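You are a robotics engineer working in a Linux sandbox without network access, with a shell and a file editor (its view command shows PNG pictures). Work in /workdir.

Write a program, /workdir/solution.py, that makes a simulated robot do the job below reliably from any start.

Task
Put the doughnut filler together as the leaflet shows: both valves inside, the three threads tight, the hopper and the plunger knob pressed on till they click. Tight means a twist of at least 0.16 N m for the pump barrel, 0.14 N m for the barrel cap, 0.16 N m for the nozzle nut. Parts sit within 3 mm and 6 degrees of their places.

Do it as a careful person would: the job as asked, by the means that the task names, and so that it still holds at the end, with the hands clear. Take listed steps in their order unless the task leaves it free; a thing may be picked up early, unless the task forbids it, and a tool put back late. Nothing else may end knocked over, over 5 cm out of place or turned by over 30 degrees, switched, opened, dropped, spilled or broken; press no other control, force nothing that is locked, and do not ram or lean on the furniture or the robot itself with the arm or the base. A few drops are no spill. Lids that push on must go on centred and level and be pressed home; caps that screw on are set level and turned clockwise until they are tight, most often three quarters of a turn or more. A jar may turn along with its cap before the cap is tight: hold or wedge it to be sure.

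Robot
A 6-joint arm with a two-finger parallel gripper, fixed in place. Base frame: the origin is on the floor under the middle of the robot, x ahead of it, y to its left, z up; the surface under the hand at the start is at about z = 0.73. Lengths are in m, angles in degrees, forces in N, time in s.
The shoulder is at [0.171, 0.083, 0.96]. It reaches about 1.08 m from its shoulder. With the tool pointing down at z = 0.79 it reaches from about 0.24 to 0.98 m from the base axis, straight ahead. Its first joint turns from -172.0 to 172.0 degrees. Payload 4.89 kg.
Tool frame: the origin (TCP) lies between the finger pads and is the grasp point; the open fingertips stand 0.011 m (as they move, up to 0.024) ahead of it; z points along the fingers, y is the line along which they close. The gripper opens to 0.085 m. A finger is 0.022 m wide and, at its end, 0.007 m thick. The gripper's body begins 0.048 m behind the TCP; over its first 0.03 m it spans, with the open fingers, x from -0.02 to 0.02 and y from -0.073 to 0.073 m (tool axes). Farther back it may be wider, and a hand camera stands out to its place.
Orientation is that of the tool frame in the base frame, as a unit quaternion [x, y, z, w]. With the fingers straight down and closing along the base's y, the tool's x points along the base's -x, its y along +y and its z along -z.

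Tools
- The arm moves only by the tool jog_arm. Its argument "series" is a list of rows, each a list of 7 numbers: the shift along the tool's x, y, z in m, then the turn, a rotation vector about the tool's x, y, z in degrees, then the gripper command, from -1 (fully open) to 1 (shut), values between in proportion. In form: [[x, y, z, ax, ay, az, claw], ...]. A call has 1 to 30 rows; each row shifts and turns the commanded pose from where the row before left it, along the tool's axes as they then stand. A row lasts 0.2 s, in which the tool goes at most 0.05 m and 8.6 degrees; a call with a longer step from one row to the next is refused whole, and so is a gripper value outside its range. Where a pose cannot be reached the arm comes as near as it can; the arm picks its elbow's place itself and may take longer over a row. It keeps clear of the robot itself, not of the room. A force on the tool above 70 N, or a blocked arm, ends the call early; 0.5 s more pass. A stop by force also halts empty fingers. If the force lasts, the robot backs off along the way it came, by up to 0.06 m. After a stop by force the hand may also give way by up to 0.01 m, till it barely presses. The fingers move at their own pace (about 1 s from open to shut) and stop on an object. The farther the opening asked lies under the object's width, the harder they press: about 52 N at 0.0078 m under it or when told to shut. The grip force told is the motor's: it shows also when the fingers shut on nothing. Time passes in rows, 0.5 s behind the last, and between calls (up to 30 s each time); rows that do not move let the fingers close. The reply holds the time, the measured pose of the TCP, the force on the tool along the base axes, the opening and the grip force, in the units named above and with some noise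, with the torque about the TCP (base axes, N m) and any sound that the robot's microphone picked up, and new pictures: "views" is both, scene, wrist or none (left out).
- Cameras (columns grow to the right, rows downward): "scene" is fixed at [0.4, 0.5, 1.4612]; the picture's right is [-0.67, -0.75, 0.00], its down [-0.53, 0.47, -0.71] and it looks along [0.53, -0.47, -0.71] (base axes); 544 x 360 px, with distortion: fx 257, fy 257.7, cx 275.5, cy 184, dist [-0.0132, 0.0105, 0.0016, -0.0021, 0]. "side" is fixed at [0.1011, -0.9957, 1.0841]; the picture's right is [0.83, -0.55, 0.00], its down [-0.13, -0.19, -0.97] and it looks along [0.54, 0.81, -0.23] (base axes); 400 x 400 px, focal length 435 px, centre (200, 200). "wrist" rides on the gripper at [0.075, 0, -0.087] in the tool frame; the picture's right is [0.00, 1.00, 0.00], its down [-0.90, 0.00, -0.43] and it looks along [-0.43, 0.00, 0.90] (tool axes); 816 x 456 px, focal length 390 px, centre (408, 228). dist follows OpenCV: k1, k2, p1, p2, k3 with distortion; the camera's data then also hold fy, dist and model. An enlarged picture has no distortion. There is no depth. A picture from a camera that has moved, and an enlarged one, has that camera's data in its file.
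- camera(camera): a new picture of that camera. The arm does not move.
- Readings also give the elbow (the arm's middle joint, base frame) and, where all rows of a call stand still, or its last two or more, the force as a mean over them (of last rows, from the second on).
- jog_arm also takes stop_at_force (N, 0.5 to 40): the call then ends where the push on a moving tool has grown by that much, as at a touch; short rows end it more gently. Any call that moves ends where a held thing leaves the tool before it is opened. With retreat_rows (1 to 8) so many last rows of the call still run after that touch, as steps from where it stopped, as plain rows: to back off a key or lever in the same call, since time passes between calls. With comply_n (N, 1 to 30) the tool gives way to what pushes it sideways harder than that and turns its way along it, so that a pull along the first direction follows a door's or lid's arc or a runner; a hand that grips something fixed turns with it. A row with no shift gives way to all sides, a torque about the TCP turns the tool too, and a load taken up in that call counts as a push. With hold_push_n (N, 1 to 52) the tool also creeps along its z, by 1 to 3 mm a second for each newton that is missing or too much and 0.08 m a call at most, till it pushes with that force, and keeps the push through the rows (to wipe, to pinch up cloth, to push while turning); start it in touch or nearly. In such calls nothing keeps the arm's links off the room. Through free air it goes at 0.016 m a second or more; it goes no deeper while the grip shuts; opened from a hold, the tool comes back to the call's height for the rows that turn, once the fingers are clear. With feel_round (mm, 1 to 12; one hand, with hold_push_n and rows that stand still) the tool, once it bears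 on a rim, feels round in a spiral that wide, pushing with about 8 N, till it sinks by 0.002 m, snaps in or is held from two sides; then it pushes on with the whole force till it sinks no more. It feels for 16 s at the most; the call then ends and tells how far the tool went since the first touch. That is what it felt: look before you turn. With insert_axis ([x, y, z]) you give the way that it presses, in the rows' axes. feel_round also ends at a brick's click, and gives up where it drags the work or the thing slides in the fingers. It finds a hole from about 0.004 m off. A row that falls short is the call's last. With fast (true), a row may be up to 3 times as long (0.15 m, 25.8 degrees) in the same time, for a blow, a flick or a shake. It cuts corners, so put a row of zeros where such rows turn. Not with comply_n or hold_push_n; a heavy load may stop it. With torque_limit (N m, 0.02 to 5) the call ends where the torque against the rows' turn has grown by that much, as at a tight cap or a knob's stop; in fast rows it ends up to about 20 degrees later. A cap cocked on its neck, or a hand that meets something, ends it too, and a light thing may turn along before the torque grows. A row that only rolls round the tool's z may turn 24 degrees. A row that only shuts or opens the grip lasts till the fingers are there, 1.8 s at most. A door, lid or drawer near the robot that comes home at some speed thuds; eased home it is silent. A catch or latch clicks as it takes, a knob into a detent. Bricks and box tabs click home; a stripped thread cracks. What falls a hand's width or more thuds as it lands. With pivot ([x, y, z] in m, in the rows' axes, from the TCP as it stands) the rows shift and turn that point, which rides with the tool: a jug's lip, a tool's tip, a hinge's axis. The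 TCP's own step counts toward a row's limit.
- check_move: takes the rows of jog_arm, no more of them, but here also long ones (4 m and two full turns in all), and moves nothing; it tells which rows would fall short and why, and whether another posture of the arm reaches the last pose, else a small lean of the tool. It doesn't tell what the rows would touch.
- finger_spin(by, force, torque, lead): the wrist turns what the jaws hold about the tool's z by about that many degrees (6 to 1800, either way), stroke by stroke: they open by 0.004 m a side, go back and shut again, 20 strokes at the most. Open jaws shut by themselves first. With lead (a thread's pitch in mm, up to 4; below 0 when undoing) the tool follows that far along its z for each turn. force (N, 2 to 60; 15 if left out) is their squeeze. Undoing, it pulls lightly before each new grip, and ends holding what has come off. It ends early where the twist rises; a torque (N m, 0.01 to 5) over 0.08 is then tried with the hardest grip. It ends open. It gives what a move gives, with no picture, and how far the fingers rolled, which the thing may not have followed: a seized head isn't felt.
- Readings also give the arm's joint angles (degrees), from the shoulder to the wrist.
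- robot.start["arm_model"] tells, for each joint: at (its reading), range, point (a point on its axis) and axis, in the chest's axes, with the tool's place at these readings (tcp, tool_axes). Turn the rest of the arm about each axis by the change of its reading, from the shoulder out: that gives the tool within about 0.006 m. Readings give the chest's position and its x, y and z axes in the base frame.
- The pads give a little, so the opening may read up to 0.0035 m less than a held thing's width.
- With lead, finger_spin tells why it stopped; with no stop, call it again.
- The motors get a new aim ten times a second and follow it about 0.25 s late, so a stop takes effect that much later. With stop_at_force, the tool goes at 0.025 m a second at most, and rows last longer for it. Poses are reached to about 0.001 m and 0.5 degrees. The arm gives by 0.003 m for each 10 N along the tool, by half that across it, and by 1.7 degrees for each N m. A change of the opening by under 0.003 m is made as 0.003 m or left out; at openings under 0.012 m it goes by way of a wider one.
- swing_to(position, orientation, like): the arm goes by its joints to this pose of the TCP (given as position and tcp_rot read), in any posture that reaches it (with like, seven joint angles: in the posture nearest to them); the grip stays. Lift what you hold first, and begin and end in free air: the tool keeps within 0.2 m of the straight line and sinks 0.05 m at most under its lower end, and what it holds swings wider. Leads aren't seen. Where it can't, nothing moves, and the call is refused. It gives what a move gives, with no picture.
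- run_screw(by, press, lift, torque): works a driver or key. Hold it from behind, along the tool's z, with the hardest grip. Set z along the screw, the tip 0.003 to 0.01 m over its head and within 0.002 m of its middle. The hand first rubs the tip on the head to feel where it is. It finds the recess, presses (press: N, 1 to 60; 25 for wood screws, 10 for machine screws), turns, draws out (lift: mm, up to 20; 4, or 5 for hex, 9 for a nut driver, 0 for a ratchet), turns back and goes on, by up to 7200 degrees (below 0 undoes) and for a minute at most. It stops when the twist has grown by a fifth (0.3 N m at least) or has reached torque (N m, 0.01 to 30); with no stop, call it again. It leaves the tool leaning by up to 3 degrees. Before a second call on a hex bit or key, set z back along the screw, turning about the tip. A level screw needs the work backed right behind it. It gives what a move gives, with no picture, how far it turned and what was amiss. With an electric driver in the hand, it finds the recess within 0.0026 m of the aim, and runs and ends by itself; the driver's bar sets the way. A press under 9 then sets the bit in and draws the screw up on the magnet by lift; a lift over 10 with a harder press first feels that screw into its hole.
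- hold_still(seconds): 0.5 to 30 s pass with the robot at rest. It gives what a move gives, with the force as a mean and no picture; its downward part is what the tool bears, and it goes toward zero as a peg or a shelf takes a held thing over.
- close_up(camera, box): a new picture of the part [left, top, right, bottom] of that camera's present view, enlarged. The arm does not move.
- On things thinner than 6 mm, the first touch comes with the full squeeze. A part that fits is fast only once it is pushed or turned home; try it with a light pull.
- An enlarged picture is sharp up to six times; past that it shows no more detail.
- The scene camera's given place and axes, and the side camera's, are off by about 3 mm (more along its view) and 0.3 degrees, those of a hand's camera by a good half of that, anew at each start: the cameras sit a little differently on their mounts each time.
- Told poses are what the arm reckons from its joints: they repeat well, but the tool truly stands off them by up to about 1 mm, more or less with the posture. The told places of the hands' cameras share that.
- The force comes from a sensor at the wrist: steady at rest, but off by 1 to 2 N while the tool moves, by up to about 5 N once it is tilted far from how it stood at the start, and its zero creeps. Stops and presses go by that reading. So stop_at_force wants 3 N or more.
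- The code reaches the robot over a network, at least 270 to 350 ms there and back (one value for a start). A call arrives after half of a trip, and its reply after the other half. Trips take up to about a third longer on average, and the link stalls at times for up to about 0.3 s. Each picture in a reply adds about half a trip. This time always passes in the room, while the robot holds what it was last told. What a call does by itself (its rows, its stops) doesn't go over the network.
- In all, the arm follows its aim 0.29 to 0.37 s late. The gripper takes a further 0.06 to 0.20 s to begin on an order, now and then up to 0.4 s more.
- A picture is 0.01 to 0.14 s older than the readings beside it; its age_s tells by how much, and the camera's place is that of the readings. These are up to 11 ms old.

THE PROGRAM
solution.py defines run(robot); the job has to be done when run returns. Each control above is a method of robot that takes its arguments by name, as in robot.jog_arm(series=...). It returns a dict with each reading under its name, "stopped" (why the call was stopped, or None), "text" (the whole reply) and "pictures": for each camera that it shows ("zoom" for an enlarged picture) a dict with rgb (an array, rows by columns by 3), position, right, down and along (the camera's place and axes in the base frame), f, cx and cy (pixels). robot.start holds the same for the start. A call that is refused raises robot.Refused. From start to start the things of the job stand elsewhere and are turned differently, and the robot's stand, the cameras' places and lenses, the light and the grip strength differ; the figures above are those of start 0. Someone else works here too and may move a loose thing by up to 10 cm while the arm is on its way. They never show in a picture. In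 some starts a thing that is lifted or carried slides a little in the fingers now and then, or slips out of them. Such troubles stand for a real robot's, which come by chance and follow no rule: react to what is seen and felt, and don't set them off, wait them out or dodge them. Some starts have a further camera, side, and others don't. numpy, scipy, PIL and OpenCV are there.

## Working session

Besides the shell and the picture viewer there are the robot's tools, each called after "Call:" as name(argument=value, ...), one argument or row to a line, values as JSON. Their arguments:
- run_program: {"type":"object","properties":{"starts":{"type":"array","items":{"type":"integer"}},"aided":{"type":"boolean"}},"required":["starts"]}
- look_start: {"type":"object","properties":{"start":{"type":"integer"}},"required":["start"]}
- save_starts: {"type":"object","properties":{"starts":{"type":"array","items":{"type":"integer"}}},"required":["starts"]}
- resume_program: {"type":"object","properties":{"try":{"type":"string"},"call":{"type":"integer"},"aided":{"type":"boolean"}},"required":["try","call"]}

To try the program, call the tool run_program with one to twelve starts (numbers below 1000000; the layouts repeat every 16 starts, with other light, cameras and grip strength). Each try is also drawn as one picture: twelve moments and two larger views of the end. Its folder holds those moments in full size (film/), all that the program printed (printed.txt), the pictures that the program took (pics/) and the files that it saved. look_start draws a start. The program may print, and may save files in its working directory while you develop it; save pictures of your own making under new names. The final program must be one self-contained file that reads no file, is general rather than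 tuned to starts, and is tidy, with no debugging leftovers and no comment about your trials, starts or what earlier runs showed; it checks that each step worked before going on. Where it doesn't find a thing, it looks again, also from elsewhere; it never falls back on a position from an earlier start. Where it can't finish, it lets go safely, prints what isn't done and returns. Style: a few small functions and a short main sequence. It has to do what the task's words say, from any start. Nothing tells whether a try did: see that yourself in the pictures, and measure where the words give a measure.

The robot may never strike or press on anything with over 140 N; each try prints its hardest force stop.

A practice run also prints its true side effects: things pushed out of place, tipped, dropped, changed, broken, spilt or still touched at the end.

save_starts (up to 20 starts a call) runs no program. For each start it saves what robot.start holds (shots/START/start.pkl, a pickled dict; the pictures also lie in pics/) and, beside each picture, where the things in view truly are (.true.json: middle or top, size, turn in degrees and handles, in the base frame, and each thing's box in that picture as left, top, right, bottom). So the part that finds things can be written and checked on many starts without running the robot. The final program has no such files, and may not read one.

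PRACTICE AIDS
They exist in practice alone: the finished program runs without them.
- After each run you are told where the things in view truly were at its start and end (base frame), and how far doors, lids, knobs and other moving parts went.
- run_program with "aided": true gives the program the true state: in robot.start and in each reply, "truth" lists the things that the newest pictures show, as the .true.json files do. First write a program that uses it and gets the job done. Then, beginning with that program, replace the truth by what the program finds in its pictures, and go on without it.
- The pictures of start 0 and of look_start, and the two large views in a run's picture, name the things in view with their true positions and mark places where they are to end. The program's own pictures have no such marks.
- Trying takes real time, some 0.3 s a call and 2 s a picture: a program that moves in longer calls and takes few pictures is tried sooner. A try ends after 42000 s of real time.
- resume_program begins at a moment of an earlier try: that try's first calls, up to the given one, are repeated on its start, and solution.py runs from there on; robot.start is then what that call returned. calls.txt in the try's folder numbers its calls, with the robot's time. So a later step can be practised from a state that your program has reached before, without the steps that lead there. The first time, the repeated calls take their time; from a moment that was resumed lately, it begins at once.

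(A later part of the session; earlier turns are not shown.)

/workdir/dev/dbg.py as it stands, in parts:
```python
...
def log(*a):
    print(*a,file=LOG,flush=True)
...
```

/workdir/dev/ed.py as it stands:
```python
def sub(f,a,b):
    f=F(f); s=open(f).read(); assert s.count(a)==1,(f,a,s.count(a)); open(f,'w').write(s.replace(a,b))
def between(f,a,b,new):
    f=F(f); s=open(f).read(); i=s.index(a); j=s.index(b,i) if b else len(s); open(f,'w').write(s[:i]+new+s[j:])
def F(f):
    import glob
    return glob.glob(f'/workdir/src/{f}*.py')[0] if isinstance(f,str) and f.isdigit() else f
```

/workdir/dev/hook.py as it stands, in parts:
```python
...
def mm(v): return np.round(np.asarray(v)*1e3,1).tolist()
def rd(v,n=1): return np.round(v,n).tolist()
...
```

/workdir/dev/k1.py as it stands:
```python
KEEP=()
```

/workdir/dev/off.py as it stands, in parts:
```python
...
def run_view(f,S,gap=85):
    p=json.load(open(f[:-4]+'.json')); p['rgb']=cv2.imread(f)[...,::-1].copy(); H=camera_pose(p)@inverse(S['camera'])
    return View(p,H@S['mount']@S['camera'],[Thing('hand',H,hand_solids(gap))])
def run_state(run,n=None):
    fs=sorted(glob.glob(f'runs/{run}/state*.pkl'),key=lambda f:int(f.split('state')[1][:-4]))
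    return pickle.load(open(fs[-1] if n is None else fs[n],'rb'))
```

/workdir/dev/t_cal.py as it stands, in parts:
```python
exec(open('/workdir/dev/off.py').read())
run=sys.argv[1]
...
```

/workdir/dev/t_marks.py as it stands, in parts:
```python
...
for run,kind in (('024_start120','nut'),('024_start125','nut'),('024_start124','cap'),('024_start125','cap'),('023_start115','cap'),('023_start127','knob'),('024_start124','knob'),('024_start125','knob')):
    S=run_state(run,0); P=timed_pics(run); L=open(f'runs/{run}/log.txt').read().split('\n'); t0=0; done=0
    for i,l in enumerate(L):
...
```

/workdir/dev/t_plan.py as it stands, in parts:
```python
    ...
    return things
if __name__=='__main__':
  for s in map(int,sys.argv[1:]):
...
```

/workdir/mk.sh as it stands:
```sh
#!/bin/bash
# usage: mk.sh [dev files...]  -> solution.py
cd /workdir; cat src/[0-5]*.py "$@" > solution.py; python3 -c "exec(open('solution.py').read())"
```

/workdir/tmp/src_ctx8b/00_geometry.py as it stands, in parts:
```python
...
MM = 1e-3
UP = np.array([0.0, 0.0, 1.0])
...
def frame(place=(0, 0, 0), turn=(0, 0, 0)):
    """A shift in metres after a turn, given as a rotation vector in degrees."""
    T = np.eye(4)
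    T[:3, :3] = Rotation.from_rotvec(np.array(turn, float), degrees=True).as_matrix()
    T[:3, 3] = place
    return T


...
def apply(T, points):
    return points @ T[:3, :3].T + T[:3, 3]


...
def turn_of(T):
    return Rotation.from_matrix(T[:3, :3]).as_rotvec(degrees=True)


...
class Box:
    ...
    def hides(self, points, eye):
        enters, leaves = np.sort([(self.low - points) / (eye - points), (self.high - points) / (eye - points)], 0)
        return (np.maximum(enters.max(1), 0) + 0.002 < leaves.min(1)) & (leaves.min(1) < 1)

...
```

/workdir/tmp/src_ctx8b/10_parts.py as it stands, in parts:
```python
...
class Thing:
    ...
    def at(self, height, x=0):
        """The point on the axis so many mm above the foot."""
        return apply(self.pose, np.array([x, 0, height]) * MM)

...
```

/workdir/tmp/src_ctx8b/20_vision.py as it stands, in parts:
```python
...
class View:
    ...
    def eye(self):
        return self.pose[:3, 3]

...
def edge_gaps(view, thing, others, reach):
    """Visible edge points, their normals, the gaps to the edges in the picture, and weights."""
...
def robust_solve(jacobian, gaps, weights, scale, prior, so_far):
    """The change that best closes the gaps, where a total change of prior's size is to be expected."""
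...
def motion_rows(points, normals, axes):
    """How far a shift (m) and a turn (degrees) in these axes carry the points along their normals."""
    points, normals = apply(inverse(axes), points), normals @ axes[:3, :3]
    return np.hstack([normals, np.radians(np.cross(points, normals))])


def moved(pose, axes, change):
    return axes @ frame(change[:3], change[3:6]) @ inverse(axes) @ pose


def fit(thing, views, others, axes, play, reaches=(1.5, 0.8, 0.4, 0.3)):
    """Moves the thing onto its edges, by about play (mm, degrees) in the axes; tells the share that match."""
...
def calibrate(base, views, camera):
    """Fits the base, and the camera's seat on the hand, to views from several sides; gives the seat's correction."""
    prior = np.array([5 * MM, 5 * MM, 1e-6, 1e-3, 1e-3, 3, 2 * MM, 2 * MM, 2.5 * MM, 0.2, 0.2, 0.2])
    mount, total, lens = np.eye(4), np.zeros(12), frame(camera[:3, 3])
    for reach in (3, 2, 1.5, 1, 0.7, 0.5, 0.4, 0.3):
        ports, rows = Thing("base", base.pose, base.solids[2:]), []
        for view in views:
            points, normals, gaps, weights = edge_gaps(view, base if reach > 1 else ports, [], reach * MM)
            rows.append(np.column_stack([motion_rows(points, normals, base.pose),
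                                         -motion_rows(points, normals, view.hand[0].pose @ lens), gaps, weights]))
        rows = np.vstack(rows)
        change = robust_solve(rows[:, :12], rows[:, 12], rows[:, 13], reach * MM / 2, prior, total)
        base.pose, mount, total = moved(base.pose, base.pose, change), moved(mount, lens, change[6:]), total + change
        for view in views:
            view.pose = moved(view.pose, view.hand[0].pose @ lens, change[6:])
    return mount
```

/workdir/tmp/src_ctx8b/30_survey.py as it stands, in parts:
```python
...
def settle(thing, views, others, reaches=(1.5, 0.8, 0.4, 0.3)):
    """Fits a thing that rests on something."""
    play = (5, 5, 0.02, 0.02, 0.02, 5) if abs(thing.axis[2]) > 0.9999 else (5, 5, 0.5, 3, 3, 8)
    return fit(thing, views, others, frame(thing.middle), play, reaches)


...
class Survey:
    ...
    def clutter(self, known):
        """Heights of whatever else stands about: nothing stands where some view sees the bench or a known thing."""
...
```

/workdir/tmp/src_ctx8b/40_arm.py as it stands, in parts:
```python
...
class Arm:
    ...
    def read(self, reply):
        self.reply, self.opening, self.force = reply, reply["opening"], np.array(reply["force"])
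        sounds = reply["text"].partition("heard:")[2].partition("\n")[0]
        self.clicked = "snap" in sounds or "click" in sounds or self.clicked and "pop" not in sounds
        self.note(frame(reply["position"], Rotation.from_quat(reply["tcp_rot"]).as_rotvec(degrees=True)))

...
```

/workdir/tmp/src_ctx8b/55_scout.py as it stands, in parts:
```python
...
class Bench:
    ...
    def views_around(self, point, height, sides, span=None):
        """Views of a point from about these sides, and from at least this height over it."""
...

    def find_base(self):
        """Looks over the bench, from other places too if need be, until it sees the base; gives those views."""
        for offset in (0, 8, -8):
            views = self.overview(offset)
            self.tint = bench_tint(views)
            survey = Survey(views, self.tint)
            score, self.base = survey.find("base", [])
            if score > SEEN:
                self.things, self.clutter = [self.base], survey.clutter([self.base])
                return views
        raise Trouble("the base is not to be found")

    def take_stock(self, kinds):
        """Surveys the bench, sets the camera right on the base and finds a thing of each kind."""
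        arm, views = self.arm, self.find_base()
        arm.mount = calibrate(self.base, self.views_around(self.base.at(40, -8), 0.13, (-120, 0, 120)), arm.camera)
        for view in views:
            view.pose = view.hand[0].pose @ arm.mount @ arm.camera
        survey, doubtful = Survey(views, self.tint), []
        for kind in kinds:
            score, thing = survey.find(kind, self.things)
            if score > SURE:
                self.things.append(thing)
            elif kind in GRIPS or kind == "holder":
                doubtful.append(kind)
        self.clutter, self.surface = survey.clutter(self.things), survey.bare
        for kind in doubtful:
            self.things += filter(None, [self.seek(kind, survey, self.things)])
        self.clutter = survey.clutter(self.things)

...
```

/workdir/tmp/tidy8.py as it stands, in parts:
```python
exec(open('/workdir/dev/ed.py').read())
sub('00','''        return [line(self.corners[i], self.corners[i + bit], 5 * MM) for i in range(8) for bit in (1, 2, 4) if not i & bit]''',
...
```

View /workdir/tmp/cal.png

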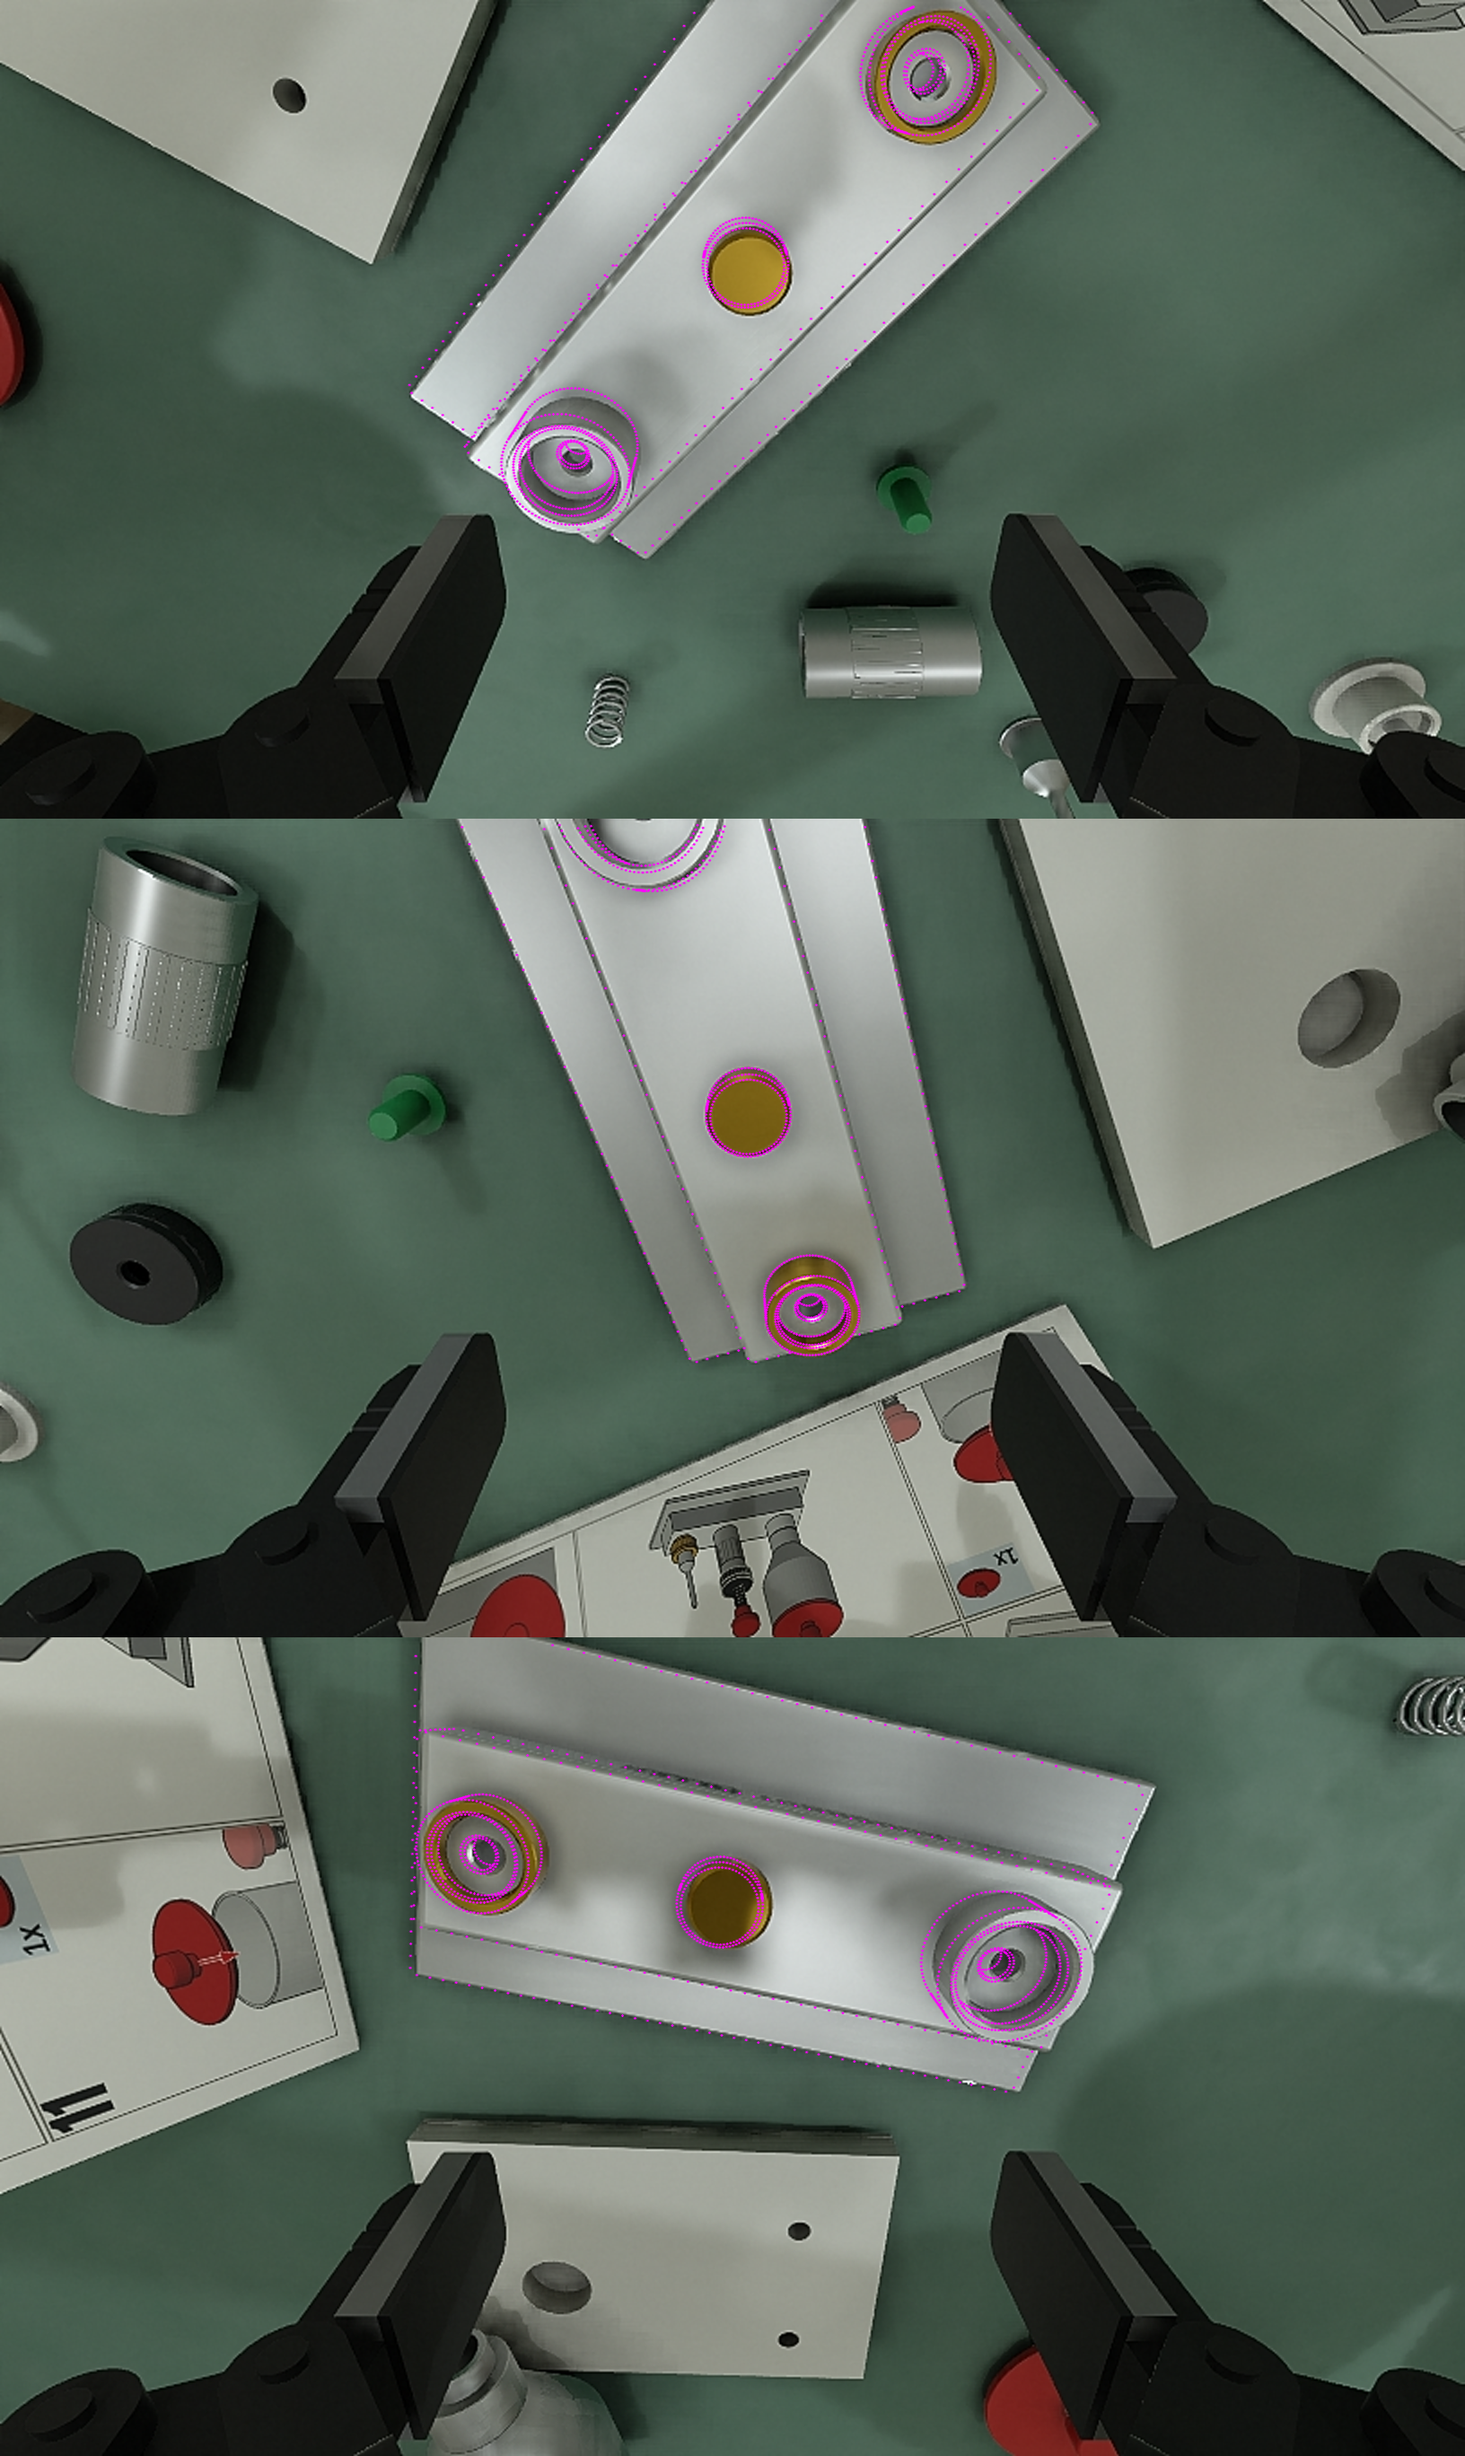

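```bash
cd /workdir; ls -d runs/0[2-4]*/pics | wc -l; cat > dev/t_cal2.py <<'EOF'
exec(open('/workdir/dev/off.py').read())
import re
def cal(base, views, camera, reaches, passes=1):
    prior = np.array([5 * MM, 5 * MM, 1e-6, 1e-3, 1e-3, 3, 2 * MM, 2 * MM, 2.5 * MM, 0.2, 0.2, 0.2])
    mount, total, lens = np.eye(4), np.zeros(12), frame(camera[:3, 3])
    for reach in reaches:
        ports, rows = Thing("base", base.pose, base.solids[2:]), []
        for view in views:
            points, normals, gaps, weights = edge_gaps(view, base if reach > 1 else ports, [], reach * MM)
            rows.append(np.column_stack([motion_rows(points, normals, base.pose),
                                         -motion_rows(points, normals, view.hand[0].pose @ lens), gaps, weights]))
        rows = np.vstack(rows)
        change = robust_solve(rows[:, :12], rows[:, 12], rows[:, 13], reach * MM / 2, prior, total)
        base.pose, mount, total = moved(base.pose, base.pose, change), moved(mount, lens, change[6:]), total + change
        for view in views:
            view.pose = moved(view.pose, view.hand[0].pose @ lens, change[6:])
    return mount
def scores(base,views):
    return [fit(Thing('base',base.pose),[v],[],base.pose,(0.01,)*6,(0.4,)) for v in views]
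def load(run):
    S=run_state(run,0); t0=float(re.search(r'STATE 0 time ([\d.]+)',open(f'runs/{run}/log.txt').read()).group(1))
    fs=sorted([f for f in glob.glob(f'runs/{run}/pics/*_wrist.png') if not os.path.basename(f).startswith('000_')],key=lambda f:int(os.path.basename(f).split('_')[0]))
    return S,fs[18:21]
if __name__=='__main__':
  for run in sys.argv[1:]:
    run=os.path.basename(run)
    try: S,fs=load(run)
    except Exception as e: continue
    views=[run_view(f,S) for f in fs]; base=Thing(*S['things'][0])
    out=f"{run} was {mm(apply(S['mount'],UP*0.04)-UP*0.04)} {rd(scores(base,views),2)}"
    for reaches in [(8,6,4,3,3,2,2,1.5,1.5,1,0.7,0.5,0.4,0.3)]:
        S0=dict(S,mount=np.eye(4)); views=[run_view(f,S0) for f in fs]; base=Thing(*S['things'][0])
        m=cal(base,views,S['camera'],reaches)
        out+=f" | {mm(apply(m,UP*0.04)-UP*0.04)} {rd(turn_of(m),2)} {rd(scores(base,views),2)}"
    print(out,flush=True)
EOF
python dev/t_cal2.py runs/040_* runs/037_* runs/036_* runs/023_* runs/033_* runs/020_*
```

```text
63
040_start160 was [-2.0, -1.4, 1.7] [0.6, 0.63, 0.63] | [-2.0, -1.4, 1.6] [-0.01, 0.37, -0.0] [0.6, 0.63, 0.62]
040_start161 was [-1.6, -1.0, -1.1] [0.4, 0.7, 0.39] | [-0.2, -2.5, 0.6] [0.19, -0.22, 0.06] [0.75, 0.74, 0.73]
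040_start162 was [-2.4, 1.0, 3.2] [0.66, 0.65, 0.59] | [-2.4, 1.0, 3.2] [0.13, 0.14, 0.01] [0.66, 0.65, 0.58]
040_start163 was [0.3, -1.7, -0.2] [0.72, 0.71, 0.68] | [0.3, -1.7, -0.2] [0.09, -0.01, 0.01] [0.72, 0.71, 0.68]
040_start164 was [0.1, -1.8, 0.3] [0.72, 0.73, 0.73] | [0.1, -1.8, 0.3] [-0.15, -0.08, -0.0] [0.72, 0.73, 0.73]
040_start165 was [-0.0, 0.4, 2.1] [0.7, 0.71, 0.69] | [-0.0, 0.4, 2.1] [-0.04, -0.36, -0.04] [0.7, 0.71, 0.69]
040_start166 was [-1.5, -1.4, -1.3] [0.49, 0.31, 0.37] | [-4.2, -1.4, 1.7] [0.06, -0.17, 0.05] [0.67, 0.69, 0.67]
040_start167 was [-2.0, -1.4, -0.9] [0.71, 0.73, 0.71] | [-2.0, -1.4, -0.9] [0.0, -0.27, -0.01] [0.71, 0.73, 0.71]
037_start152 was [1.5, 0.4, 0.6] [0.71, 0.73, 0.69] | [1.5, 0.3, 0.6] [-0.17, -0.16, 0.03] [0.71, 0.73, 0.69]
037_start153 was [0.0, -1.1, 0.6] [0.67, 0.58, 0.65] | [0.0, -1.1, 0.6] [-0.38, 0.14, 0.01] [0.67, 0.58, 0.65]
037_start154 was [-0.3, 1.6, -1.5] [0.69, 0.72, 0.71] | [-0.3, 1.6, -1.5] [0.09, 0.07, -0.06] [0.69, 0.72, 0.71]
037_start155 was [1.2, -0.3, -1.7] [0.7, 0.7, 0.68] | [1.2, -0.3, -1.7] [-0.3, 0.15, 0.03] [0.7, 0.7, 0.68]
037_start156 was [-1.0, -0.8, 0.5] [0.72, 0.72, 0.67] | [-1.0, -0.8, 0.5] [0.2, -0.11, -0.02] [0.72, 0.72, 0.67]
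037_start157 was [-1.3, -0.0, 3.6] [0.7, 0.65, 0.68] | [-1.3, -0.0, 3.6] [0.4, -0.15, -0.01] [0.7, 0.66, 0.68]
037_start158 was [0.4, -1.5, 0.8] [0.66, 0.65, 0.67] | [0.4, -1.6, 0.8] [-0.2, 0.22, 0.01] [0.66, 0.64, 0.67]
037_start159 was [0.9, -0.5, -2.3] [0.7, 0.63, 0.66] | [0.9, -0.5, -2.3] [0.34, -0.11, 0.01] [0.7, 0.63, 0.66]
036_start144 was [-2.3, -1.8, 2.8] [0.72, 0.72, 0.73] | [-2.3, -1.8, 2.8] [0.12, -0.12, -0.01] [0.72, 0.71, 0.73]
036_start145 was [1.9, 0.8, -1.9] [0.7, 0.71, 0.7] | [1.9, 0.8, -1.9] [-0.06, 0.27, -0.02] [0.7, 0.71, 0.7]
036_start146 was [-0.1, 2.4, -2.2] [0.7, 0.7, 0.69] | [-0.1, 2.4, -2.2] [0.04, 0.08, -0.08] [0.7, 0.7, 0.69]
036_start147 was [0.6, 0.1, -3.4] [0.71, 0.72, 0.69] | [0.6, 0.1, -3.5] [0.07, 0.04, -0.02] [0.71, 0.72, 0.69]
036_start148 was [-1.7, -0.9, 2.8] [0.72, 0.73, 0.73] | [-1.7, -0.9, 2.8] [-0.08, 0.04, -0.01] [0.72, 0.73, 0.73]
036_start149 was [0.6, 0.6, -0.3] [0.69, 0.7, 0.68] | [0.6, 0.6, -0.3] [-0.03, 0.14, -0.01] [0.69, 0.7, 0.68]
036_start150 was [-0.0, -0.0, 0.4] [0.7, 0.68, 0.71] | [-0.0, -0.0, 0.4] [-0.07, 0.18, 0.07] [0.7, 0.68, 0.71]
036_start151 was [-1.0, 1.9, -1.4] [0.67, 0.65, 0.71] | [-1.0, 1.9, -1.4] [-0.03, 0.12, -0.04] [0.67, 0.65, 0.71]
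023_start112 was [-1.0, -0.3, 1.6] [0.68, 0.66, 0.68] | [-1.0, -0.3, 1.6] [0.24, -0.18, 0.02] [0.68, 0.66, 0.68]
023_start113 was [-0.1, 0.1, -1.0] [0.71, 0.72, 0.72] | [-0.1, 0.1, -1.0] [0.14, -0.35, -0.03] [0.71, 0.72, 0.72]
023_start114 was [-0.1, -0.3, -0.8] [0.67, 0.69, 0.67] | [-0.1, -0.3, -0.8] [-0.03, -0.04, -0.01] [0.67, 0.69, 0.67]
023_start115 was [-0.8, -0.5, 1.6] [0.68, 0.69, 0.69] | [-0.8, -0.5, 1.6] [-0.02, 0.1, -0.01] [0.68, 0.69, 0.69]
023_start116 was [1.0, 0.7, 1.0] [0.67, 0.67, 0.65] | [1.0, 0.7, 1.0] [-0.3, 0.24, -0.01] [0.67, 0.68, 0.65]
023_start117 was [-0.0, 0.5, -2.7] [0.69, 0.7, 0.68] | [-0.0, 0.5, -2.7] [-0.15, 0.06, 0.0] [0.69, 0.7, 0.68]
023_start118 was [1.6, -0.2, -3.8] [0.68, 0.69, 0.7] | [1.6, -0.2, -3.8] [-0.21, 0.26, 0.0] [0.68, 0.69, 0.7]
023_start119 was [-0.4, -0.4, -0.2] [0.68, 0.68, 0.73] | [-0.4, -0.4, -0.2] [0.06, 0.26, -0.03] [0.68, 0.68, 0.73]
023_start127 was [1.3, -0.8, -2.2] [0.72, 0.68, 0.68] | [1.2, -0.8, -2.2] [0.15, -0.05, -0.01] [0.72, 0.68, 0.68]
033_start131 was [-1.2, -0.5, 2.9] [0.68, 0.7, 0.66] | [-1.2, -0.5, 2.9] [-0.02, -0.0, 0.0] [0.68, 0.7, 0.66]
033_start132 was [0.2, 0.9, -1.6] [0.68, 0.7, 0.71] | [0.2, 0.9, -1.6] [-0.18, 0.14, -0.08] [0.69, 0.7, 0.71]
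033_start133 was [1.4, -2.4, 0.5] [0.67, 0.68, 0.63] | [1.4, -2.4, 0.6] [-0.11, 0.32, 0.04] [0.67, 0.68, 0.63]
033_start134 was [-1.7, 0.6, -2.1] [0.63, 0.64, 0.67] | [-1.7, 0.6, -2.1] [-0.32, 0.25, -0.01] [0.63, 0.64, 0.67]
033_start135 was [1.9, -0.0, -2.3] [0.68, 0.71, 0.73] | [1.9, -0.0, -2.3] [0.2, 0.1, 0.02] [0.68, 0.71, 0.73]
033_start136 was [1.9, -0.3, -0.2] [0.67, 0.71, 0.67] | [1.9, -0.3, -0.2] [0.15, -0.0, -0.0] [0.67, 0.71, 0.67]
033_start137 was [0.4, -1.1, 1.2] [0.71, 0.65, 0.69] | [0.4, -1.1, 1.2] [-0.02, -0.05, -0.01] [0.71, 0.65, 0.69]
033_start143 was [0.1, -1.3, -2.0] [0.71, 0.65, 0.66] | [0.1, -1.3, -2.0] [0.12, 0.05, -0.04] [0.71, 0.64, 0.66]
020_start100 was [0.1, -0.1, -1.6] [0.71, 0.72, 0.7] | [0.1, -0.1, -1.6] [-0.14, 0.17, 0.09] [0.71, 0.72, 0.7]
020_start101 was [-0.7, 1.3, 0.1] [0.69, 0.71, 0.69] | [-0.7, 1.3, 0.1] [0.18, -0.07, -0.08] [0.69, 0.71, 0.69]
020_start102 was [-1.4, -1.0, 0.7] [0.65, 0.65, 0.66] | [-1.4, -1.0, 0.7] [0.07, 0.01, -0.01] [0.66, 0.65, 0.66]
020_start105 was [-0.1, 0.7, 1.8] [0.7, 0.65, 0.7] | [-0.1, 0.7, 1.8] [0.12, 0.22, -0.01] [0.7, 0.65, 0.7]
020_start106 was [-2.1, 0.3, 1.1] [0.69, 0.7, 0.68] | [-2.1, 0.3, 1.1] [0.27, 0.25, 0.07] [0.69, 0.7, 0.68]
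020_start107 was [-2.3, -0.5, 3.5] [0.7, 0.72, 0.71] | [-2.3, -0.5, 3.5] [0.32, 0.15, 0.02] [0.7, 0.72, 0.71]
020_start110 was [-2.3, 1.1, 3.4] [0.68, 0.71, 0.7] | [-2.3, 1.1, 3.4] [0.03, 0.16, -0.0] [0.68, 0.71, 0.71]
020_start111 was [1.0, 0.7, -2.0] [0.7, 0.62, 0.66] | [0.9, 0.7, -2.0] [-0.13, 0.05, 0.02] [0.7, 0.62, 0.66]
020_start99 was [1.7, -0.6, 0.3] [0.7, 0.71, 0.68] | [1.7, -0.6, 0.3] [0.15, 0.02, 0.0] [0.7, 0.71, 0.68]
```

```bash
cd /workdir; cat > dev/t_cal3.py <<'EOF'
__name__='x'
exec(open('/workdir/dev/t_cal2.py').read())
rng=np.random.default_rng(int(sys.argv[1]))
sched={'old':(3,2,1.5,1,0.7,0.5,0.4,0.3),'a':(8,6,4,3,3,2,2,1.5,1.5,1,0.7,0.5,0.4,0.3),'b':tuple(np.geomspace(10,0.3,16)),'c':tuple(np.geomspace(14,0.3,24))}
res={k:[] for k in sched}
for run in sys.argv[2:]:
    run=os.path.basename(run)
    try: S,fs=load(run)
    except Exception as e: continue
    views=[run_view(f,dict(S,mount=np.eye(4))) for f in fs]; base=Thing(*S['things'][0])
    true=cal(base,views,S['camera'],sched['a']); B=base.pose; lens=frame(S['camera'][:3,3])
    for k in range(3):
        err=moved(np.eye(4),lens,rng.normal(0,1,6)*[.0025,.0025,.003,.3,.3,.3])
        db=frame(rng.normal(0,0.003,3)*(1,1,0),UP*rng.normal(0,1))
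        for name,reaches in sched.items():
            for v in views: v.pose=v.hand[0].pose@err@true@S['camera']
            base=Thing('base',B@db); m=cal(base,views,S['camera'],reaches)@err
            res[name].append((min(scores(base,views)),np.linalg.norm(apply(m,UP*0.04)-UP*0.04)*1e3))
for k,v in res.items():
    v=np.array(v); print(k,len(v),'bad',(v[:,1]>1).sum(),'median err',rd(np.median(v[:,1]),2),'max err where score>.45',rd(v[v[:,0]>.45,1].max(),2),'scores of bad',rd(np.sort(v[v[:,1]>1,0])[::-1][:6],2))
EOF
(python dev/t_cal3.py 1 runs/040_* runs/037_* &  python dev/t_cal3.py 2 runs/036_* runs/023_*; wait)
```

```text
old 48 bad 29 median err 2.34 max err where score>.45 4.25 scores of bad [0.58, 0.54, 0.47, 0.47, 0.46, 0.4]
a 48 bad 0 median err 0.09 max err where score>.45 0.37 scores of bad []
b 48 bad 0 median err 0.09 max err where score>.45 0.37 scores of bad []
c 48 bad 0 median err 0.09 max err where score>.45 0.41 scores of bad []
old 51 bad 29 median err 2.06 max err where score>.45 0.46 scores of bad [0.45, 0.37, 0.36, 0.33, 0.3, 0.28]
a 51 bad 0 median err 0.09 max err where score>.45 0.25 scores of bad []
b 51 bad 0 median err 0.1 max err where score>.45 0.26 scores of bad []
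c 51 bad 0 median err 0.1 max err where score>.45 0.26 scores of bad []
```

```bash
cd /workdir; cp -r src tmp/src_ctx9; cat > tmp/e.py <<'EOF'
exec(open('/workdir/dev/ed.py').read())
sub('20',"    for reach in (3, 2, 1.5, 1, 0.7, 0.5, 0.4, 0.3):\n        ports","    for reach in np.geomspace(10, 0.3, 16):\n        ports")
sub('00',"        enters, leaves = np.sort([(self.low - points) / (eye - points), (self.high - points) / (eye - points)], 0)\n",
 "        enters, leaves = np.sort([(side - points) / (eye - points + 1e-12) for side in (self.low, self.high)], 0)\n")
sub('55','''    def find_base(self):
        """Looks over the bench, from other places too if need be, until it sees the base; gives those views."""
''','''    def set_camera(self, turn):
        """Sets the camera right on views of the base from three sides; tells whether they all agree then."""
        views = self.views_around(self.base.at(40, -8), 0.13, (turn - 120, turn, turn + 120))
        mount = calibrate(self.base, views, self.arm.camera)
        agree = all(settle(Thing("base", self.base.pose), [view], [], [0.4]) > 0.5 for view in views)
        if agree:
            self.arm.mount = mount
        return agree

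    def find_base(self):
        """Looks over the bench, from other places too if need be, until it is sure of the base; gives those views."""
''')
sub('55','''                self.things, self.clutter = [self.base], survey.clutter([self.base])
                return views
''','''                self.things, self.clutter = [self.base], survey.clutter([self.base])
                if self.set_camera(3 * offset):
                    return views
''')
sub('55','''        """Surveys the bench, sets the camera right on the base and finds a thing of each kind."""
        arm, views = self.arm, self.find_base()
        arm.mount = calibrate(self.base, self.views_around(self.base.at(40, -8), 0.13, (-120, 0, 120)), arm.camera)
''','''        """Surveys the bench and finds a thing of each kind."""
        arm, views = self.arm, self.find_base()
''')
EOF
python tmp/e.py; ./mk.sh dev/hook.py dev/dbg.py dev/k1.py; awk 'length>120' src/*.py; cat > dev/t_cal4.py <<'EOF'
__name__='x'
exec(open('/workdir/dev/t_cal2.py').read())
out=[]
for run in sys.argv[1:]:
    run=os.path.basename(run)
    try: S,fs=load(run)
    except Exception as e: continue
    views=[run_view(f,dict(S,mount=np.eye(4))) for f in fs]; base=Thing(*S['things'][0])
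    m=calibrate(base,views,S['camera'])
    out.append(min(settle(Thing("base", base.pose), [view], [], [0.4]) for view in views))
print(rd(np.sort(out),2))
for run in ('040_start161','040_start166'):
    S,fs=load(run); views=[run_view(f,S) for f in fs]; base=Thing(*S['things'][0])
    print([round(settle(Thing("base", base.pose), [view], [], [0.4]),2) for view in views])
EOF
python dev/t_cal4.py runs/0[234]*
```

```text
Traceback (most recent call last):
  File "/workdir/dev/t_cal4.py", line 9, in <module>
    m=calibrate(base,views,S['camera'])
  File "<string>", line 391, in calibrate
ValueError: need at least one array to concatenate
```

```bash
cd /workdir; python dev/t_cal4.py runs/02[0345]_* runs/03[367]_* runs/040_*
```

```text
Traceback (most recent call last):
  File "/workdir/dev/t_cal4.py", line 9, in <module>
    m=calibrate(base,views,S['camera'])
  File "<string>", line 391, in calibrate
ValueError: need at least one array to concatenate
```

```bash
cd /workdir; sed -i 's/    except Exception as e: continue/    except Exception as e: continue\n    if len(fs)<3: continue/' dev/t_cal4.py; python dev/t_cal4.py runs/02[0345]_* runs/03[367]_* runs/040_*
```

```text
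[0.59, 0.59, 0.6, 0.63, 0.63, 0.63, 0.64, 0.65, 0.65, 0.65, 0.65, 0.66, 0.66, 0.66, 0.66, 0.66, 0.67, 0.67, 0.67, 0.68, 0.68, 0.68, 0.68, 0.68, 0.68, 0.68, 0.68, 0.68, 0.68, 0.68, 0.69, 0.69, 0.69, 0.69, 0.69, 0.69, 0.69, 0.69, 0.69, 0.69, 0.7, 0.7, 0.7, 0.7, 0.71, 0.72, 0.72, 0.72, 0.72, 0.73]
[np.float64(0.41), np.float64(0.71), np.float64(0.39)]
[np.float64(0.49), np.float64(0.31), np.float64(0.38)]
```

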